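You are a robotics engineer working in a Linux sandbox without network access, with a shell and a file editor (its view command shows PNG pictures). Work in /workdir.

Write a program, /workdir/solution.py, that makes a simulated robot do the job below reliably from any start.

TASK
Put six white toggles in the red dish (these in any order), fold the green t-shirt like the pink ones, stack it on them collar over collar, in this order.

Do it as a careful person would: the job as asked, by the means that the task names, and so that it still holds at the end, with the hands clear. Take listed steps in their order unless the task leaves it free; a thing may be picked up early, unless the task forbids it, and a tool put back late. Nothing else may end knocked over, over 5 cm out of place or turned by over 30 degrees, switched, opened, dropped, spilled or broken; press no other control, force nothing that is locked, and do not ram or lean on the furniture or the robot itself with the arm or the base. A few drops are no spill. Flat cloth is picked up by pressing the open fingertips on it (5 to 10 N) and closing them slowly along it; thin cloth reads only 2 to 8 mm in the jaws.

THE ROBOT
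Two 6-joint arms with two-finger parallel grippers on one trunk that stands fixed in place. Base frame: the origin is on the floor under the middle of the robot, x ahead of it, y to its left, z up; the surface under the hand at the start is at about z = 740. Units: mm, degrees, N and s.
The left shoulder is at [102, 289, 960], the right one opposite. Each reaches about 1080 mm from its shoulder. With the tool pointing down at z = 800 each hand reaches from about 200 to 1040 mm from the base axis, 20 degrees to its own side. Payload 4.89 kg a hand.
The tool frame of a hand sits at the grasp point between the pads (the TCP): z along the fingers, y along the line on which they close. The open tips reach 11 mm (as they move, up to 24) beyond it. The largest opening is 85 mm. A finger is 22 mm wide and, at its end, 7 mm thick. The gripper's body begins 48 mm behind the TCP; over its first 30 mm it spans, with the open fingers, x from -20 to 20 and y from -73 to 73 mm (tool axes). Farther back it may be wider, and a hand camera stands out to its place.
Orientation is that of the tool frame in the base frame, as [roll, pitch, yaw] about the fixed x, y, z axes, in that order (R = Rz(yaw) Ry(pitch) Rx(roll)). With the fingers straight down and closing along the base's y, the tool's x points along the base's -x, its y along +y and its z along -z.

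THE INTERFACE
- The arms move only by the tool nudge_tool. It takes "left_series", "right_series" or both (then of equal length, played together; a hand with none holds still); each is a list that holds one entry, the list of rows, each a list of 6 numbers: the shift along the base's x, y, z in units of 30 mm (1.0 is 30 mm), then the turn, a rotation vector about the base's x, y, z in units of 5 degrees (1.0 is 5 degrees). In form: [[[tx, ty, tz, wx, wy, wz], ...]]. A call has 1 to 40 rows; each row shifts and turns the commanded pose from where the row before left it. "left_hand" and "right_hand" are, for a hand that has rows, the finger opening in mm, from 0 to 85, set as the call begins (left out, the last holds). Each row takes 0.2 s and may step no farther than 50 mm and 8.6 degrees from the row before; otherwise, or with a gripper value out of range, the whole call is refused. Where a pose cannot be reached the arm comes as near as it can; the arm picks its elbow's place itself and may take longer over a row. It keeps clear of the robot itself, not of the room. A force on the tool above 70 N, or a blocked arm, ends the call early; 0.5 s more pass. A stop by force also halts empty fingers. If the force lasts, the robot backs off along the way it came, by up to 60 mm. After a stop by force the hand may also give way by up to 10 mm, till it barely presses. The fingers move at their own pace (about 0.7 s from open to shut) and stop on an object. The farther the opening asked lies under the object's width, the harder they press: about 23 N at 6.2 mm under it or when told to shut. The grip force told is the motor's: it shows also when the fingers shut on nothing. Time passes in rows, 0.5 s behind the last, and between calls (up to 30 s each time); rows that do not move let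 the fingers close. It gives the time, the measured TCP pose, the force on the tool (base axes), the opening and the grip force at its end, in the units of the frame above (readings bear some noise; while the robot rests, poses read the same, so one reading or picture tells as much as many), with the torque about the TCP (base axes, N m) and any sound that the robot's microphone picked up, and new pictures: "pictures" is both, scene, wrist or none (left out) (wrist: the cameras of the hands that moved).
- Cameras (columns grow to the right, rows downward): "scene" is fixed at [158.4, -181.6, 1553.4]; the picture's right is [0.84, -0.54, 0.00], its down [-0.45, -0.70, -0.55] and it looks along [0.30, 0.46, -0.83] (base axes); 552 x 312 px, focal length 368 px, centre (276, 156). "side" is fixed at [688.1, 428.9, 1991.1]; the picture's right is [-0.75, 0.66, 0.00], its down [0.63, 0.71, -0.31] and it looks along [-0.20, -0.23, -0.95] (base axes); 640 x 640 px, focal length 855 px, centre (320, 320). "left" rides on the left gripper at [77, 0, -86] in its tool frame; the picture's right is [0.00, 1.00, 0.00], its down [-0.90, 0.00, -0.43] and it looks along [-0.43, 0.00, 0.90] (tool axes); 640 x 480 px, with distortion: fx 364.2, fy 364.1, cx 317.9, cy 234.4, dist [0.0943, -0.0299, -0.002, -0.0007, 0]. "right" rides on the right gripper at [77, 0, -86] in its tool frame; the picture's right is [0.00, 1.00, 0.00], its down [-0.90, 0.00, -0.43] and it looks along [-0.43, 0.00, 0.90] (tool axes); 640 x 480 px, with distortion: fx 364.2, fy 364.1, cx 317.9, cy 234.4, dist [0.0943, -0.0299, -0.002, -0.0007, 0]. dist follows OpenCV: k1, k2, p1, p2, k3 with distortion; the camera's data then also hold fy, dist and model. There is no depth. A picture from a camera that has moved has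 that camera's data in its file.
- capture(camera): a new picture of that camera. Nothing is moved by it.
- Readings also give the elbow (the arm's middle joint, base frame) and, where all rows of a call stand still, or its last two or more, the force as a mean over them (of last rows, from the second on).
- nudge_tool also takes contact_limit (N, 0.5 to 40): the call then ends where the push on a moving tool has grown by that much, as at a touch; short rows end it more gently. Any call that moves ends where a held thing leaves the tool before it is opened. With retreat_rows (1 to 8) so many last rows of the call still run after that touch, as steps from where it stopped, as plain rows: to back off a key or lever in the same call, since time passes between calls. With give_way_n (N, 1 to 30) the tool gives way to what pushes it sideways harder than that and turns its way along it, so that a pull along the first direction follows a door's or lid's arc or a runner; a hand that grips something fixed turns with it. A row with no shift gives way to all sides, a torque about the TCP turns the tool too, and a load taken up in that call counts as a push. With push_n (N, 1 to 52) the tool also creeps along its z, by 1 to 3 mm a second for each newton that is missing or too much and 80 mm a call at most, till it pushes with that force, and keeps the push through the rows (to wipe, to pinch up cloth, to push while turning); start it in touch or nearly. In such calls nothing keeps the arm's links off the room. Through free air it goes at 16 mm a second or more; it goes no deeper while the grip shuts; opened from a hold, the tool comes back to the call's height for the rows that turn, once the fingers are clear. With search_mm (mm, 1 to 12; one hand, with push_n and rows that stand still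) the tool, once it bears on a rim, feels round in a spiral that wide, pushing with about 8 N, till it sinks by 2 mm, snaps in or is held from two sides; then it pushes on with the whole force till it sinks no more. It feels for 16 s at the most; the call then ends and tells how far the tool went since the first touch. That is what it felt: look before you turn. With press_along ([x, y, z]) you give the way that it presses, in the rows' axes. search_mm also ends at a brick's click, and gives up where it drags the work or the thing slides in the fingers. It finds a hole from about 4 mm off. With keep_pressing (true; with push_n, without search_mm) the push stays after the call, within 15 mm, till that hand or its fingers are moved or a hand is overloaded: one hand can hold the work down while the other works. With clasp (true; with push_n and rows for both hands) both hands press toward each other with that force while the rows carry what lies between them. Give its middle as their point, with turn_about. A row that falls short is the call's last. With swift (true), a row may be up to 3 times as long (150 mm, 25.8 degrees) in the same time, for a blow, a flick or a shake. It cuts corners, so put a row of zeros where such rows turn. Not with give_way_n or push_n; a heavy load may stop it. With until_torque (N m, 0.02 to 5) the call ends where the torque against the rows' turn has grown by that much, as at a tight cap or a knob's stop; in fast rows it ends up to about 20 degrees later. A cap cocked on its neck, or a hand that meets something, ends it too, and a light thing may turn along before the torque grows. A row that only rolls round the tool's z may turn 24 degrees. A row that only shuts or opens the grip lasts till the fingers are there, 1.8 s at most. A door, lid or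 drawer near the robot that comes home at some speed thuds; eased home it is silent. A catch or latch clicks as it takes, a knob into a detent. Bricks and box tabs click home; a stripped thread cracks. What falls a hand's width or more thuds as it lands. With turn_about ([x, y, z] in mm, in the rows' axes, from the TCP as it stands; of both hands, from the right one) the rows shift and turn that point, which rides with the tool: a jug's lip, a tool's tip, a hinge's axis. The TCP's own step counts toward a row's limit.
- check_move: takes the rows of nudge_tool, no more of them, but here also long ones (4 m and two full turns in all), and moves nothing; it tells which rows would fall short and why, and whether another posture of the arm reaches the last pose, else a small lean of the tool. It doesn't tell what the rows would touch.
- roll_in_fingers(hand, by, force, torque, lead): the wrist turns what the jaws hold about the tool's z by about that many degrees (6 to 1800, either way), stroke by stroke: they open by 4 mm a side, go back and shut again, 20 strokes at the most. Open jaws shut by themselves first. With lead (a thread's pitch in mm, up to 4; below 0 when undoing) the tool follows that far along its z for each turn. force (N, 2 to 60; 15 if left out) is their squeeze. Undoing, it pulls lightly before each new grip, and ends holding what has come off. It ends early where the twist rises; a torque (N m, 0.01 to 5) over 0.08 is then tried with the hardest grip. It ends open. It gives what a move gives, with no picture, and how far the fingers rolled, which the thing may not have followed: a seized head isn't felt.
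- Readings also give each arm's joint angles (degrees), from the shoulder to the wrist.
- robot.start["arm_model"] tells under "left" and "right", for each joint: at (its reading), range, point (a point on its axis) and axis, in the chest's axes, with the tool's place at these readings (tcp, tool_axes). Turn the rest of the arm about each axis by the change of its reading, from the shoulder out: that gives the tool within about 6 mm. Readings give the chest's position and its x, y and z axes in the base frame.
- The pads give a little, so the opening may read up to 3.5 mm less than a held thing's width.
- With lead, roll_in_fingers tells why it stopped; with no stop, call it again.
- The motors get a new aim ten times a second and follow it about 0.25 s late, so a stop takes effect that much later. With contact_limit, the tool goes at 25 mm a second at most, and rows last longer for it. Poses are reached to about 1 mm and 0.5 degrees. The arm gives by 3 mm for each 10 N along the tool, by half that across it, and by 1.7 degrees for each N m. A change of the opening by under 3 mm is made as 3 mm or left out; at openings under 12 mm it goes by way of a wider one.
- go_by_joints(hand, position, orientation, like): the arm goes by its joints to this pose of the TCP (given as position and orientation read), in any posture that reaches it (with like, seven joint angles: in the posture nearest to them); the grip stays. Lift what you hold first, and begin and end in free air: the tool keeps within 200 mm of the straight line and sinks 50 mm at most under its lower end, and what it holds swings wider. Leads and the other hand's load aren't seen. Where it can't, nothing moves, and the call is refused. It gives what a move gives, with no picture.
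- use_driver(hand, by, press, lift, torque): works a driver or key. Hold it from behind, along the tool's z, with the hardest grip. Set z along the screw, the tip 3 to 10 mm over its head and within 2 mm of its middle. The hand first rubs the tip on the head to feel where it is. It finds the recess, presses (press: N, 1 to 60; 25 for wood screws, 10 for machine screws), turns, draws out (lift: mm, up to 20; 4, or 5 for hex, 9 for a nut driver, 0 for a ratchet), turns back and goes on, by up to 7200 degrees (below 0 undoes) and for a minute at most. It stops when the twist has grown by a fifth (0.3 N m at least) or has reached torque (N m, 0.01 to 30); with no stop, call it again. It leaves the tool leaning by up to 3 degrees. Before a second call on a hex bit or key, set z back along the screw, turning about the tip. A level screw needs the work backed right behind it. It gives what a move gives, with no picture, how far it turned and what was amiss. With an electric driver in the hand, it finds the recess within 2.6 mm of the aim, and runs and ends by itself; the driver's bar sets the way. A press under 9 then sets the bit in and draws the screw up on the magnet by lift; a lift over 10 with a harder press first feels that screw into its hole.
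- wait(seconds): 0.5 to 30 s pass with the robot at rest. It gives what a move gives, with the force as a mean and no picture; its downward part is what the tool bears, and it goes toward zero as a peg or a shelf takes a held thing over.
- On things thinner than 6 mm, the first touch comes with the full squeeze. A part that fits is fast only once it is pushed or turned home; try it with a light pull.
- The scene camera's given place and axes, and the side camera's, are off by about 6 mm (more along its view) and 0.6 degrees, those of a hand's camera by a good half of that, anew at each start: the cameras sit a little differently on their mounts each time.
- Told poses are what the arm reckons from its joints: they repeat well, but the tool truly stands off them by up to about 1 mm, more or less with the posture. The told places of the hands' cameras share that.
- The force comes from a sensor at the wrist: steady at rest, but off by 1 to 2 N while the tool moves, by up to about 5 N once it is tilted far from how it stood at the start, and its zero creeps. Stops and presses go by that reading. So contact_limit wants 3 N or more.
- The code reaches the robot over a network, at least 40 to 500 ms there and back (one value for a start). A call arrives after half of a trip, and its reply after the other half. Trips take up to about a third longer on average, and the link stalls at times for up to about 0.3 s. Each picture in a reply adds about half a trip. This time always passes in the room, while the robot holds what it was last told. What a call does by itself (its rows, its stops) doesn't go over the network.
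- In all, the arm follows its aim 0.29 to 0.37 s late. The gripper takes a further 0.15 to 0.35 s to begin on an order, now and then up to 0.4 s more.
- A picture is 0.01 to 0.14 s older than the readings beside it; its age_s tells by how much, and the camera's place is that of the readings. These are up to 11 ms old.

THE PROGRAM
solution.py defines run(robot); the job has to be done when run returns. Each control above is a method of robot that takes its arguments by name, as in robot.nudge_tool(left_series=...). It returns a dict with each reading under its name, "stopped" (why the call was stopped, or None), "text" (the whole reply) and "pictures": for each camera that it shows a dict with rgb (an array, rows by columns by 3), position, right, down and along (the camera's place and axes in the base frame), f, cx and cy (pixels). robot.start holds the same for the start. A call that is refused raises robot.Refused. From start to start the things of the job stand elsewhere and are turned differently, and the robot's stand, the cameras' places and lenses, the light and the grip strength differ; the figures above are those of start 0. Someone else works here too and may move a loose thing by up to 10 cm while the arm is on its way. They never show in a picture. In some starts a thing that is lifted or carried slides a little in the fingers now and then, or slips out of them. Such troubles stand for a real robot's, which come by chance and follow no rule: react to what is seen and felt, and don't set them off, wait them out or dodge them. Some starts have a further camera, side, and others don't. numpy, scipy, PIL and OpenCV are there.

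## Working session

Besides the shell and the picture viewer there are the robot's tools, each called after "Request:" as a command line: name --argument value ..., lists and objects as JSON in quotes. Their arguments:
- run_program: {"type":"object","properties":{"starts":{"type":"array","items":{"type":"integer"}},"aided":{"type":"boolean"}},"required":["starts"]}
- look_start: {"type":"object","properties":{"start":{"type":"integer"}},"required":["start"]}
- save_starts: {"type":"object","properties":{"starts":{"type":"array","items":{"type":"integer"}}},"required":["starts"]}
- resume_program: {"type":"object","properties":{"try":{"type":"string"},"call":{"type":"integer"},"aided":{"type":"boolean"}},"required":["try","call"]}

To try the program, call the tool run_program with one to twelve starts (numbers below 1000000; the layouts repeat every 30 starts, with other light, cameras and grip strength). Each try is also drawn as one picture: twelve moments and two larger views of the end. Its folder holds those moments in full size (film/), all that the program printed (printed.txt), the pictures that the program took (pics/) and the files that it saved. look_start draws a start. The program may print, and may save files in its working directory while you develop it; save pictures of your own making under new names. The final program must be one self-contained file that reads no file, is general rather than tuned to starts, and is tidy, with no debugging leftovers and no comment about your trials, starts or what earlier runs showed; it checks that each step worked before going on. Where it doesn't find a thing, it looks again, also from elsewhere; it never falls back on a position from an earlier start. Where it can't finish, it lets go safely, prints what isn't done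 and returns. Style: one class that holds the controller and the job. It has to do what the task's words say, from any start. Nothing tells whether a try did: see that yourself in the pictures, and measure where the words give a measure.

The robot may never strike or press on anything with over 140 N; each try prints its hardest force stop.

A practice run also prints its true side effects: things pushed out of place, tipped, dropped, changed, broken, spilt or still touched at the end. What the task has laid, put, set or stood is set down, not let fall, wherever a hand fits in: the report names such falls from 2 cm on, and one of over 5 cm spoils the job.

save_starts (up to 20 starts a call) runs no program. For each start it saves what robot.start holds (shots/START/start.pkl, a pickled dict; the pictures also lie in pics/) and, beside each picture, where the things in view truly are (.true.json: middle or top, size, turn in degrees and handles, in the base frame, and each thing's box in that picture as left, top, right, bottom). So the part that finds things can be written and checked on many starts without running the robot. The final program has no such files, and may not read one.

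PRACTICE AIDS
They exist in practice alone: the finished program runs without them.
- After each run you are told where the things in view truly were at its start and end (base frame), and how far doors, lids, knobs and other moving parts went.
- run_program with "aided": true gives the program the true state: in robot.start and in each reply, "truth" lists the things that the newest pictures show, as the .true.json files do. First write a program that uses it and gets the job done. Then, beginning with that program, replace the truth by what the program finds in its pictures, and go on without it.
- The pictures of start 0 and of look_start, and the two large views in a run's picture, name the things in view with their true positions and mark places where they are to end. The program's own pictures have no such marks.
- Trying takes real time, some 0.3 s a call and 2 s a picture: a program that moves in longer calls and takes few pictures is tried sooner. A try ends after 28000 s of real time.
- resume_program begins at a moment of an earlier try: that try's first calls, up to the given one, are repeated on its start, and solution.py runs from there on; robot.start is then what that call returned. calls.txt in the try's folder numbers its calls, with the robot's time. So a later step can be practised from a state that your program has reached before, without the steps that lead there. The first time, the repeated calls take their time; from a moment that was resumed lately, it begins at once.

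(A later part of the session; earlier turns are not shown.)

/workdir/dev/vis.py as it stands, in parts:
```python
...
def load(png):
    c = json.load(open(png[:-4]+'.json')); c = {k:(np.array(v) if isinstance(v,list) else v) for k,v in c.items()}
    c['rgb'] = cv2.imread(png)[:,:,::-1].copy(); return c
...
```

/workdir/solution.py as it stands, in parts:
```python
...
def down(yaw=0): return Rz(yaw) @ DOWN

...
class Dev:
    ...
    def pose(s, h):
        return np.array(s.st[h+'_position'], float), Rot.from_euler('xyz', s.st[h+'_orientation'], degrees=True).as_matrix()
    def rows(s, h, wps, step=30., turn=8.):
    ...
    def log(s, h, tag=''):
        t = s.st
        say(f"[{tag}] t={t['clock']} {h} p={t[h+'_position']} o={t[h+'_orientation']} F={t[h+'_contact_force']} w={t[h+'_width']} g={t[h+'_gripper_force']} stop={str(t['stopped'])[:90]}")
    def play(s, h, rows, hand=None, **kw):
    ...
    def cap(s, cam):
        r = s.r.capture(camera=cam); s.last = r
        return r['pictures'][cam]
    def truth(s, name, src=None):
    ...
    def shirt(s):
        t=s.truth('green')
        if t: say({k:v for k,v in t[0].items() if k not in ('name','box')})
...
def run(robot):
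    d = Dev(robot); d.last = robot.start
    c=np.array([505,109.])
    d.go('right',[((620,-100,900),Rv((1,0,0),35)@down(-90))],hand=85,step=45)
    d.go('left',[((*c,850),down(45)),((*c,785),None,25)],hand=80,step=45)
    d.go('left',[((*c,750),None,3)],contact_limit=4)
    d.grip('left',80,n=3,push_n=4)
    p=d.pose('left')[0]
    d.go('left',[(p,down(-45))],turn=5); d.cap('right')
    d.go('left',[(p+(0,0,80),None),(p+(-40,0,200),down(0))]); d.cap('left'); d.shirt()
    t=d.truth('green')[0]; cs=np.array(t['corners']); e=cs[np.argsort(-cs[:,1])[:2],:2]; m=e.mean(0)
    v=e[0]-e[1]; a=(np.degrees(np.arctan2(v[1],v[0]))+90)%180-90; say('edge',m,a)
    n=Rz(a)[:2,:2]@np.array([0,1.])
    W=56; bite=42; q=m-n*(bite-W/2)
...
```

```bash
cd /workdir/dev && cat > core.py <<'EOF'
"""Puts the toggles in the dish, folds the green T-shirt and stacks it on the pink ones.

A hand's pose is [x, y, z, yaw, lean_x, lean_y]: the place of the shut fingertips (mm), the turn
about the vertical (0: the fingers close along y) and how far the fingers point along x and y
(degrees). Everything is measured with the left hand's camera.
"""
from collections import namedtuple

import cv2
import numpy as np
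from scipy.optimize import least_squares
from scipy.spatial.transform import Rotation

LEFT, RIGHT = "left", "right"
TABLE = 740.0

# The robot.
DOWN = Rotation.from_euler("y", 180, degrees=True)
TIP = 24.0                  # shut fingertips beyond the TCP
WRIST = 266.0               # from the fingertips back to the wrist's centre
CAMERA = np.array([77.0, 0.0, -86.0 - TIP])
REACH = 895.0               # of an upright hand, from its arm's first axis
FINGER_MARKS = np.array([[-11.0, -44.2, 11.0], [-11.0, 44.2, 11.0], [8.6, 48.0, 11.0]])
PARK = (420.0, -330.0, 1000.0, 0.0, 0.0, 0.0)

# Hue (degrees) and saturation (0 to 255) ranges.
COLOURS = {
    "green": ((85, 185), (45, 255)),
    "pink": ((-50, 8), (65, 150)),
    "red": ((-15, 12), (160, 255)),
    "table": ((32, 62), (95, 255)),
    "white": ((-90, 270), (0, 55)),
}

# The things.
TOGGLES = 6
TOGGLE_HEIGHT = 18.0
DISH_FLOOR, DISH_RIM = TABLE + 4, TABLE + 35
PILE_TOP = TABLE + 40

Box = namedtuple("Box", "centre angle length width")


class Trouble(Exception):
    """A step did not work."""


def unit(angle):
    return np.array([np.cos(np.radians(angle)), np.sin(np.radians(angle))])


def wrap(angle, period=360.0, about=0.0):
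    """The angle that equals this one, give or take periods, and lies nearest to `about`."""
    return about + (angle - about + period / 2) % period - period / 2


def pose(xy, z, yaw=0.0, lean=(0.0, 0.0)):
    return np.array([xy[0], xy[1], z, yaw, lean[0], lean[1]], float)


def shifted(p, xy=(0.0, 0.0), z=0.0):
    return p + pose(xy, z)


def attitude(p):
    lean = Rotation.from_rotvec([p[5], -p[4], 0], degrees=True)
    return lean * Rotation.from_euler("z", p[3], degrees=True) * DOWN


class Job:
    def __init__(self, robot):
        self.robot = robot
        self.reading = robot.start
        self.axes = {h: np.array(robot.start["arm_model"][h]["point"][0][:2]) for h in (LEFT, RIGHT)}
        self.camera_shift = np.zeros(3)
        self.edge = None
        self.shirt = None
        self.dish = None
        self.pile = None

    # ------------------------------------------------------------------ moving

    def where(self, hand):
        turn = Rotation.from_euler("xyz", self.reading[hand + "_orientation"], degrees=True)
        fingers = turn.apply([0, 0, 1])
        lean = np.degrees(fingers[:2] / np.sinc(np.arccos(min(-fingers[2], 1)) / np.pi))
        p = pose((0, 0), 0, 0, lean)
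        p[3] = (attitude(p).inv() * turn).as_rotvec(degrees=True)[2] * -1
        p[:3] = np.array(self.reading[hand + "_position"]) + TIP * fingers
        return p

    def width(self, hand):
        return self.reading[hand + "_width"]

    def send(self, rows, opening=None, **options):
        """Plays rows, given per hand; returns why they were stopped, or None."""
        for first in range(0, len(next(iter(rows.values()))), 40):
            call = {hand + "_series": [r[first:first + 40]] for hand, r in rows.items()}
            if opening is not None:
                call.update({hand + "_hand": float(opening) for hand in rows})
            self.reading = self.robot.nudge_tool(**call, **options)
            if self.reading["stopped"]:
                return self.reading["stopped"]
        return None

    def move(self, paths, opening=None, step=45.0, turn=8.0, may_stop=False, **options):
        """Moves the hands in step with each other through their lists of poses."""
        tracks = {hand: [self.where(hand)] for hand in paths}
        for goals in zip(*paths.values()):
            legs = [np.asarray(goal) - track[-1] for goal, track in zip(goals, tracks.values())]
            count = max(max(np.linalg.norm(leg[:3]) / step,
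                            np.hypot(leg[3], np.linalg.norm(leg[4:])) / turn) for leg in legs)
            count = max(1, int(np.ceil(count)))
            for leg, track in zip(legs, tracks.values()):
                track.extend([track[-1] + leg * (i + 1) / count for i in range(count)])
        rows = {}
        for hand, track in tracks.items():
            turns = Rotation.concatenate([attitude(p) for p in track])
            tcp = np.array(track)[:, :3] - turns.apply([0, 0, TIP])
            spins = (turns[1:] * turns[:-1].inv()).as_rotvec(degrees=True)
            rows[hand] = np.hstack([np.diff(tcp, axis=0) / 30, spins / 5]).tolist()
        stopped = self.send(rows, opening, **options)
        if stopped and not (may_stop or "contact_limit" in options):
            raise Trouble(stopped)
        return stopped

    def go(self, *path, **options):
        return self.move({LEFT: path}, **options)

    def hold(self, hands, opening=None, rows=1, **options):
        return self.send({hand: [[0.0] * 6] * rows for hand in hands}, opening, **options)

    def travel(self, goals, height, opening=None):
        """Goes to poses by way of straight up, across at no less than a height, and down."""
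        paths = {}
        for hand, goal in goals.items():
            up, over = self.where(hand), np.array(goal, float)
            up[2], over[2] = max(up[2], height), max(over[2], height)
            across = [up + (over - up) * f for f in (0, 0.25, 0.5, 0.75, 1)]
            paths[hand] = [self.off_wall(p) if hand == LEFT else p for p in across] + [goal]
        self.move(paths, opening)

    def forearm(self, p):
        """Where the left forearm ends with the hand at a pose."""
        fingers = attitude(p).apply([0, 0, 1])
        wrist = p[:3] - WRIST * fingers
        out = wrist[:2] - self.axes[LEFT]
        pan = np.arctan2(out[1], out[0]) + np.arcsin(min(133.3 / np.linalg.norm(out), 1))
        side = np.array([-np.sin(pan), np.cos(pan), 0])
        back = np.cross(side, fingers)
        return wrist + 99.7 * back / np.linalg.norm(back) + 127 * side

    def off_wall(self, p):
        """The pose, leaning as far as keeps the left forearm off the wall and off its shoulder."""
        p = np.array(p, float)
        for _ in range(90):
            end = self.forearm(p)
            if self.edge is not None and end[1] > self.edge - 75:
                p[5] += 1
            elif np.linalg.norm(end - [*self.axes[LEFT], 960]) < 175:
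                p[4] -= 1
            else:
                break
        return p

    def press(self, hands, force):
        """Lowers hands that stand just over cloth until they press on it."""
        for _ in range(5):
            self.hold(hands, rows=3, push_n=force)
            if all(self.reading[h + "_contact_force"][2] > 0.6 * force for h in hands):
                return
        raise Trouble("the fingers found nothing to press on")

    def pinch(self, goals, opening, force=6.0):
        """Pinches up cloth at poses; tells whether every hand has some."""
        self.travel(goals, TABLE + 90, opening)
        self.press(goals, force)
        self.hold(goals, 0, rows=3, push_n=force)
        return self.holding(goals)

    def holding(self, hands):
        return all(self.width(hand) > 1.0 for hand in hands)

    # ------------------------------------------------------------------ seeing

    def snap(self):
        picture = dict(self.robot.capture(camera=LEFT)["pictures"][LEFT])
        picture["position"] = picture["position"] + attitude(self.where(LEFT)).apply(self.camera_shift)
        return picture

    def look(self, xy, height, yaw=0.0, back=13.0):
        """A picture from a height over a point of the table, with the right hand parked."""
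        p = pose((0, 0), 0, yaw, -back * unit(yaw))
        p[:3] = np.array([*xy, TABLE + height]) - attitude(p).apply(CAMERA)
        goals = {LEFT: self.off_wall(p)}
        if np.linalg.norm(self.where(RIGHT)[:3] - PARK[:3]) > 20:
            goals[RIGHT] = np.array(PARK)
        self.travel(goals, TABLE + 110, 85)
        return self.snap()

    @staticmethod
    def rays(picture, pixels):
        lens = np.array([[picture["f"], 0, picture["cx"]],
                         [0, picture.get("fy", picture["f"]), picture["cy"]], [0, 0, 1]])
        flat = cv2.undistortPoints(np.asarray(pixels, float).reshape(-1, 1, 2), lens,
                                   np.asarray(picture.get("dist", np.zeros(5)), float))[:, 0]
        return flat[:, :1] * picture["right"] + flat[:, 1:] * picture["down"] + picture["along"]

    def on_level(self, picture, pixels, z):
        rays = self.rays(picture, pixels)
        depth = (z - picture["position"][2]) / np.minimum(rays[:, 2:], -0.05)
        return (picture["position"] + rays * depth)[:, :2]

    @staticmethod
    def mask(picture, colour):
        hsv = cv2.cvtColor(cv2.GaussianBlur(picture["rgb"], (0, 0), 0.9), cv2.COLOR_RGB2HSV_FULL)
        hue, saturation, value = wrap(hsv[..., 0] * 360.0 / 256, 360, 90), hsv[..., 1], hsv[..., 2]
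        hues, saturations = COLOURS[colour]
        floor = 0.9 * np.median(value) if colour == "white" else 35
        found = ((hue >= hues[0]) & (hue <= hues[1]) & (value > floor)
                 & (saturation >= saturations[0]) & (saturation <= saturations[1]))
        return cv2.morphologyEx(found.astype(np.uint8), cv2.MORPH_OPEN, np.ones((3, 3)))

    def outlines(self, picture, colour, z, least):
        """The outlines, on a level, of the patches of a colour with a least area; largest first."""
        contours, _ = cv2.findContours(self.mask(picture, colour), cv2.RETR_EXTERNAL, cv2.CHAIN_APPROX_NONE)
        found = [self.on_level(picture, c, z) for c in contours if len(c) > 15]
        return sorted((o for o in found if self.area(o) > least), key=self.area, reverse=True)

    @staticmethod
    def area(outline):
        return cv2.contourArea(outline.astype(np.float32))

    @staticmethod
    def box(outline, about=0.0):
        """The box round an outline along its straight edges; its angle is the one near `about`."""
        lag = max(3, len(outline) // 40)
        chords = np.roll(outline, lag, axis=0) - outline
        lengths, angles = np.linalg.norm(chords, axis=1), np.degrees(np.arctan2(chords[:, 1], chords[:, 0]))
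        trials = about + np.arange(-45, 45, 0.25)
        votes = np.exp(-0.5 * (wrap(angles[None] - trials[:, None], 90) / 7) ** 2) @ lengths
        angle = trials[np.argmax(votes)]
        axes = np.array([unit(angle), unit(angle + 90)])
        low, high = np.percentile(outline @ axes.T, [2, 98], axis=0)
        return Box((low + high) / 2 @ axes, angle, *(high - low))

    def calibrate(self, picture):
        """Corrects the hand camera's place by where the open fingertips show in its picture."""
        rgb = cv2.GaussianBlur(picture["rgb"], (0, 0), 0.8).astype(int)
        dark = (np.ptp(rgb, axis=2) < 26) & (rgb.max(axis=2) < 125)
        dark = cv2.morphologyEx(dark.astype(np.uint8), cv2.MORPH_OPEN, np.ones((5, 5)))
        inner, tops = [], []
        for first, pick in ((130, np.max), (390, np.min)):
            count, labels, stats, _ = cv2.connectedComponentsWithStats(dark[260:390, first:first + 120])
            if count < 2:
                return False
            rows, columns = np.nonzero(labels == 1 + np.argmax(stats[1:, cv2.CC_STAT_AREA]))
            inner.append((pick(columns) + first, rows.min() + 295))
            tops.append(rows.min() + 260)
        if min(tops) <= 262 or abs(tops[0] - tops[1]) > 8:
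            return False
        turn = attitude(self.where(LEFT))
        rays = turn.inv().apply(self.rays(picture, inner + [(inner[1][0] + 25, np.mean(tops))]))
        axes = turn.inv().apply([picture["right"], picture["down"], picture["along"]])

        def misses(shift):
            marks, seen = (FINGER_MARKS - CAMERA - [0, 0, TIP] - shift) @ axes.T, rays @ axes.T
            off = marks[:, :2] / marks[:, 2:] - seen[:, :2] / seen[:, 2:]
            return off[0, 0], off[1, 0], off[2, 1]

        shift = least_squares(misses, np.zeros(3)).x
        if np.linalg.norm(shift) > 18:
            return False
        self.camera_shift = shift
        return True

    def find(self, colour, z, least, views):
        """The largest outline of a colour, and the picture, from the first view that shows it."""
        for view in views:
            picture = self.look(*view)
            found = self.outlines(picture, colour, z, least)
            if found:
                return found[0], picture
        raise Trouble(f"nothing {colour} was found")

    def survey(self):
        """Finds the shirt, the wall behind the table's left edge, the dish and the pile."""
        seen = [o for p in self.robot.start["pictures"].values() for o in self.outlines(p, "green", TABLE, 15000)]
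        guesses = [self.box(max(seen, key=self.area)).centre] if seen else []
        guesses += [self.where(LEFT)[:2] + offset for offset in ((0, -250), (150, -350), (-50, -450))]
        outline, picture = self.find("green", TABLE, 30000, [(g, 520) for g in guesses])
        self.shirt = self.box(outline)
        for offset in ((0, 0), (-100, -60), (60, -100)):
            if self.calibrate(picture):
                break
            picture = self.look(self.shirt.centre + offset, 300)
        for offset in ((70, 250), (150, 280), (0, 280)):
            picture = self.look(self.shirt.centre + offset, 520, -90, 25)
            tables = self.outlines(picture, "table", TABLE, 5000)
            if tables:
                self.edge = np.percentile(np.vstack(tables)[:, 1], 97)
            for name, colour, z in (("dish", "red", DISH_RIM), ("pile", "pink", PILE_TOP - 10)):
                found = [self.box(o) for o in self.outlines(picture, colour, z, 8000)]
                found = [b for b in found if max(b.length, b.width) < 260 and abs(b.centre[1] - self.shirt.centre[1]) < 600]
                if found and getattr(self, name) is None:
                    setattr(self, name, found[0])
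            if self.edge and self.dish and self.pile:
                return
        raise Trouble("the dish, the pile or the table's edge was not found")

    # ------------------------------------------------------------------ toggles

    def toggles(self, picture):
        """The centre and the direction of every toggle that the picture shows outside the dish."""
        found = []
        for outline in self.outlines(picture, "white", TABLE + 12, 450):
            moments = cv2.moments(outline.astype(np.float32))
            angle = np.degrees(np.arctan2(2 * moments["mu11"], moments["mu20"] - moments["mu02"])) / 2
            axes = np.array([unit(angle), unit(angle + 90)])
            low, high = (outline @ axes.T).min(axis=0), (outline @ axes.T).max(axis=0)
            centre, (length, width) = (low + high) / 2 @ axes, high - low
            if 33 < length < 62 and 14 < width < 42 and not self.in_dish(centre) and centre[1] < self.edge:
                found.append((centre, angle))
        return found

    def in_dish(self, xy):
        off = xy - self.dish.centre
        return (abs(off @ unit(self.dish.angle)) < self.dish.length / 2
                and abs(off @ unit(self.dish.angle + 90)) < self.dish.width / 2)

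    def see_dish(self):
        """Measures the dish; returns the points inside it that toggles cover."""
        centre = self.dish.centre
        for height in (300, 480):
            outline, picture = self.find("red", DISH_RIM, 3000, [(centre, height, -90), (centre - (0, 100), 560, -90, 25)])
            dish = self.box(cv2.convexHull(outline.astype(np.float32))[:, 0] if False else outline)
            if dish.length < dish.width:
                dish = Box(dish.centre, wrap(dish.angle + 90, 180), dish.width, dish.length)
            moved, centre = np.linalg.norm(dish.centre - centre), dish.centre
            self.dish = dish
            if moved < 25:
                break
        rows, columns = np.nonzero(self.mask(picture, "white"))
        white = self.on_level(picture, np.c_[columns, rows], DISH_FLOOR + 12) if len(rows) else np.zeros((0, 2))
        return np.array([p for p in white[::3] if self.in_dish(p)]).reshape(-1, 2)

    def free_place(self, covered):
        """The hand's pose at the first of six places in the dish that is free."""
        along, across = unit(self.dish.angle), unit(self.dish.angle + 90)
        places = [self.dish.centre + a * along + b * across for a in (-40, 40, 0) for b in (-25, 25)]
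        taken = [np.sum((abs((covered - p) @ along) < 15) & (abs((covered - p) @ across) < 20)) for p in places]
        place = places[int(np.argmin(np.maximum(taken, 40)))]
        return self.off_wall(pose(place, DISH_FLOOR + 2, wrap(self.dish.angle + 90, 180, 20)))

    def pick_toggle(self, centre, angle):
        for _ in range(3):
            above = pose(centre, TABLE + 70, wrap(angle, 180, 10))
            self.travel({LEFT: self.off_wall(above)}, TABLE + 70, 52)
            near = sorted(self.toggles(self.snap()), key=lambda t: np.linalg.norm(t[0] - centre))
            if not near:
                return False
            off = np.linalg.norm(near[0][0] - centre)
            centre, angle = near[0]
            if off < 12:
                break
        grip = self.off_wall(pose(centre, TABLE + 5, wrap(angle, 180, above[3])))
        self.go(shifted(grip, z=28))
        if self.go(grip, step=5, contact_limit=6):
            self.go(shifted(self.where(LEFT), z=60))
            return False
        self.hold([LEFT], 0)
        return 12 < self.width(LEFT) < 50

    def place_toggle(self, place):
        carry = DISH_RIM + 12
        start = self.where(LEFT)
        sink = 22 * np.sin(np.radians(np.linalg.norm(place[4:])))
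        up, over = shifted(start, z=carry - start[2]), shifted(place, z=carry + sink - place[2])
        up_path = [self.off_wall(up + (over - up) * f) for f in np.linspace(0, 1, 6)]
        if self.go(*up_path, may_stop=True) or self.width(LEFT) < 12:
            return False
        self.go(shifted(place, z=sink), step=5, contact_limit=4)
        self.hold([LEFT], self.width(LEFT) + 7)
        here = self.where(LEFT)
        here[:3] -= attitude(here).apply([0, 0, 55])
        self.go(here)
        return True

    def clear_toggles(self):
        for _ in range(TOGGLES + 8):
            loose = self.toggles(self.look(self.shirt.centre, 520))
            if not loose:
                return
            place = self.free_place(self.see_dish())
            if self.pick_toggle(*max(loose, key=lambda t: t[0][0] + t[0][1])):
                self.place_toggle(place)
        raise Trouble("not all toggles are in the dish")

    # ------------------------------------------------------------------ folding

    def see_shirt(self, height=520, z=TABLE + 3, about=0.0):
        views = [(self.shirt.centre, height), (self.shirt.centre - (40, 0), height + 100)]
        outline, _ = self.find("green", z, 12000, views)
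        self.shirt = self.box(outline, about)
        return outline

    SLEEVE_BITE, HEM_BITE, SIDE_OPEN = 24.0, 22.0, 34.0
    SWEEP = {-1: (17, 15), 1: (21, 15)}

    def fold_side(self, side, body, half, drag=0.0):
        """Folds a side (-1 right, 1 left) in: the left hand takes the cuff, the right one the hem."""
        outline = self.see_shirt()
        yaw = self.shirt.angle
        up, out = unit(yaw), side * unit(yaw + 90)
        u, v = outline @ up, outline @ out
        hem, seam = np.percentile(u, 2), np.percentile(v[u < u.min() + 100], 85)
        cuff = np.argsort(v)[-4:]
        line = seam - body + half + 6
        points = {LEFT: (u[cuff].mean() + 2, v[cuff].mean() - self.SLEEVE_BITE), RIGHT: (hem + 14, seam - self.HEM_BITE)}
        goals = {h: pose(a * up + (b + self.SIDE_OPEN / 2) * out, TABLE + 6, yaw) for h, (a, b) in points.items()}
        if not self.pinch(goals, self.SIDE_OPEN):
            raise Trouble("the side was not caught")
        self.note('side pinch')
        paths = {}
        for (hand, (a, b)), end in zip(points.items(), self.SWEEP[side]):
            radius, start = b - line, shifted(goals[hand], drag * out)
            paths[hand] = [shifted(start, (np.cos(t) - 1) * radius * out, 0.85 * radius * np.sin(t) + (end - 4) * t / np.pi)
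                           for t in np.linspace(0, np.pi, 21)]
        self.move(paths, step=15 if drag else 25)
        self.hold(paths, 24)
        self.note('side open')
        self.move({h: [shifted(p[-1], -reach * out)] for (h, p), reach in zip(paths.items(), (55, 40))}, step=8)

    COLLAR_BITE, COLLAR_OPEN, COLLAR_END, COLLAR_IN = 34.0, 44.0, 26.0, 20.0

    def fold_half(self, length):
        """Lays the collar half on the hem half, with a hand at each shoulder."""
        outline = self.see_shirt(z=TABLE + 6)
        yaw = self.shirt.angle
        up, across = unit(yaw), unit(yaw + 90)
        u, v = outline @ up, (outline - self.shirt.centre) @ across
        hem, top = np.percentile(u, 2), u.max()
        goals, paths = {}, {}
        for hand, side in ((LEFT, 1), (RIGHT, -1)):
            at = np.percentile(side * v[u > top - 80], 85) - self.COLLAR_IN
            shoulder = u[abs(side * v - at) < 4].max()
            held = shoulder - self.COLLAR_BITE
            xy = (held + self.COLLAR_OPEN / 2) * up + (self.shirt.centre @ across + side * at) * across
            goals[hand] = pose(xy, TABLE + 12, yaw - 90 * side)
            radius = (held - hem - (top - held) + 18) / 2
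            paths[hand] = [shifted(goals[hand], (np.cos(t) - 1) * radius * up, 0.75 * radius * np.sin(t) + (self.COLLAR_END - 10) * t / np.pi - 6)
                           for t in np.linspace(0, np.pi, 27)[1:]]
        if not self.pinch(goals, self.COLLAR_OPEN):
            raise Trouble("the shoulders were not caught")
        self.note('half pinch')
        self.move({h: p[:13] for h, p in paths.items()}); self.note('half mid')
        self.move({h: p[13:] for h, p in paths.items()})
        self.hold(paths, 24)
        self.note('half open')
        self.move({h: [shifted(p[-1], -50 * up)] for h, p in paths.items()}, step=8)
        self.shirt = Box(self.shirt.centre - up * self.shirt.length / 4, yaw, length, self.shirt.width)

    def note(self, tag):
        pass

    def do(self):
        self.survey()
        self.clear_toggles()
        self.see_shirt()
        outline = self.see_shirt()
        up, across = unit(self.shirt.angle), unit(self.shirt.angle + 90)
        low = outline[outline @ up < (outline @ up).min() + 100] @ across
        body = np.diff(np.percentile(low, [15, 85]))[0] / 2
        shoulder = self.shirt.centre + up * self.shirt.length / 2 - across * 70 - self.axes[RIGHT]
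        drag = np.clip(shoulder[1] - np.sqrt(REACH ** 2 - shoulder[0] ** 2), 0, 100)
        self.fold_side(-1, body, 89, drag)
        self.fold_side(1, body, 89)
        self.fold_half(195)
        self.see_shirt(330, TABLE + 12)
EOF
cat > devtail.py <<'EOF'

_LOG = open('log.txt', 'w')
def say(*a):
    print(*[np.round(x, 1).tolist() if isinstance(x, (np.ndarray, float, np.floating)) else x for x in a], file=_LOG, flush=True)
def bx(b): return None if b is None else [np.round(b.centre,1).tolist()]+[round(float(x),1) for x in b[1:]]
class DevJob(Job):
    calls = 0
    def send(self, rows, opening=None, **options):
        r = super().send(rows, opening, **options)
        t = self.reading
        say(' ', t['clock'], len(next(iter(rows.values()))), opening, options or '', *[x for h in rows for x in (h[0], self.where(h), 'F', t[h+'_contact_force'], 'w', t[h+'_width'], t[h+'_gripper_force'])], (r or '')[:110])
        return r
    def note(self, tag):
        say('NOTE', tag); self.robot.capture(camera='left')
    def see_shirt(self, *a, **k):
        o = super().see_shirt(*a, **k); say('SHIRT', bx(self.shirt), 'area', round(self.area(o))); return o
    def see_dish(self):
        o = super().see_dish(); say('DISH', bx(self.dish), len(o)); return o
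    def survey(self):
        super().survey(); say('SURVEY', self.camera_shift, self.edge, bx(self.shirt), bx(self.dish), bx(self.pile))
    def toggles(self, p):
        t = super().toggles(p); say('TOG', [(np.round(c).tolist(), round(a)) for c, a in t]); return t
EOF
cat > t1.py <<'EOF'
def run(robot):
    j = DevJob(robot)
    try: j.do()
    except Trouble as e: say('TROUBLE', e); print(e)
EOF
cat core.py devtail.py t1.py > ../solution.py
cat > off.py <<'EOF'
import pickle, types
from core import *
for i in (0,7,16,17):
    s=pickle.load(open(f'../shots/{i}/start.pkl','rb')); j=Job(types.SimpleNamespace(start=s))
    print(j.where(LEFT).round(1), j.calibrate(s['pictures']['left']), j.camera_shift.round(1))
    print([j.box(o) for p in s['pictures'].values() for o in j.outlines(p,'green',TABLE,15000)][-1])
p=pose((500,300),800,70,(10,-20)); s['left_orientation']=attitude(p).as_euler('xyz',degrees=True); s['left_position']=p[:3]-attitude(p).apply([0,0,TIP]); print(j.where(LEFT))
print(attitude(pose((0,0),0,0,(0,20))).as_matrix().round(2), j.forearm(pose((585.4,438.6),800)))
EOF
python3 off.py
```

```text
[517.5 426.1 985.5  -0.   -0.   -0. ] True [ 1.6 -7.6  3.7]
Box(centre=array([430.43101056, 105.1795967 ]), angle=np.float64(-0.25), length=np.float64(394.3961348032393), width=np.float64(451.51034066683724))
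[ 5.4050e+02  4.2810e+02  1.0541e+03 -0.0000e+00  1.0000e-01 -0.0000e+00] False [0. 0. 0.]
Box(centre=array([539.56057121, 153.46011676]), angle=np.float64(0.0), length=np.float64(391.3736439508514), width=np.float64(452.4021529182169))
[635.  417.7 980.7  -0.   -0.   -0. ] True [0.5 0.9 0.3]
Box(centre=array([635.71306329, 110.55417922]), angle=np.float64(0.0), length=np.float64(390.9814452154692), width=np.float64(453.1628013664185))
[ 553.2  568.5 1024.8   -0.     0.     0. ] True [ 3.7  2.9 -7.6]
Box(centre=array([583.67890998, 209.61342919]), angle=np.float64(-0.25), length=np.float64(393.6018501781107), width=np.float64(456.73787579453625))
[500. 300. 800.  70.  10. -20.]
[[-1.    0.    0.  ]
 [ 0.    0.94  0.34]
 [-0.    0.34 -0.94]] [ 453.38539638  531.55824025 1066.        ]
```

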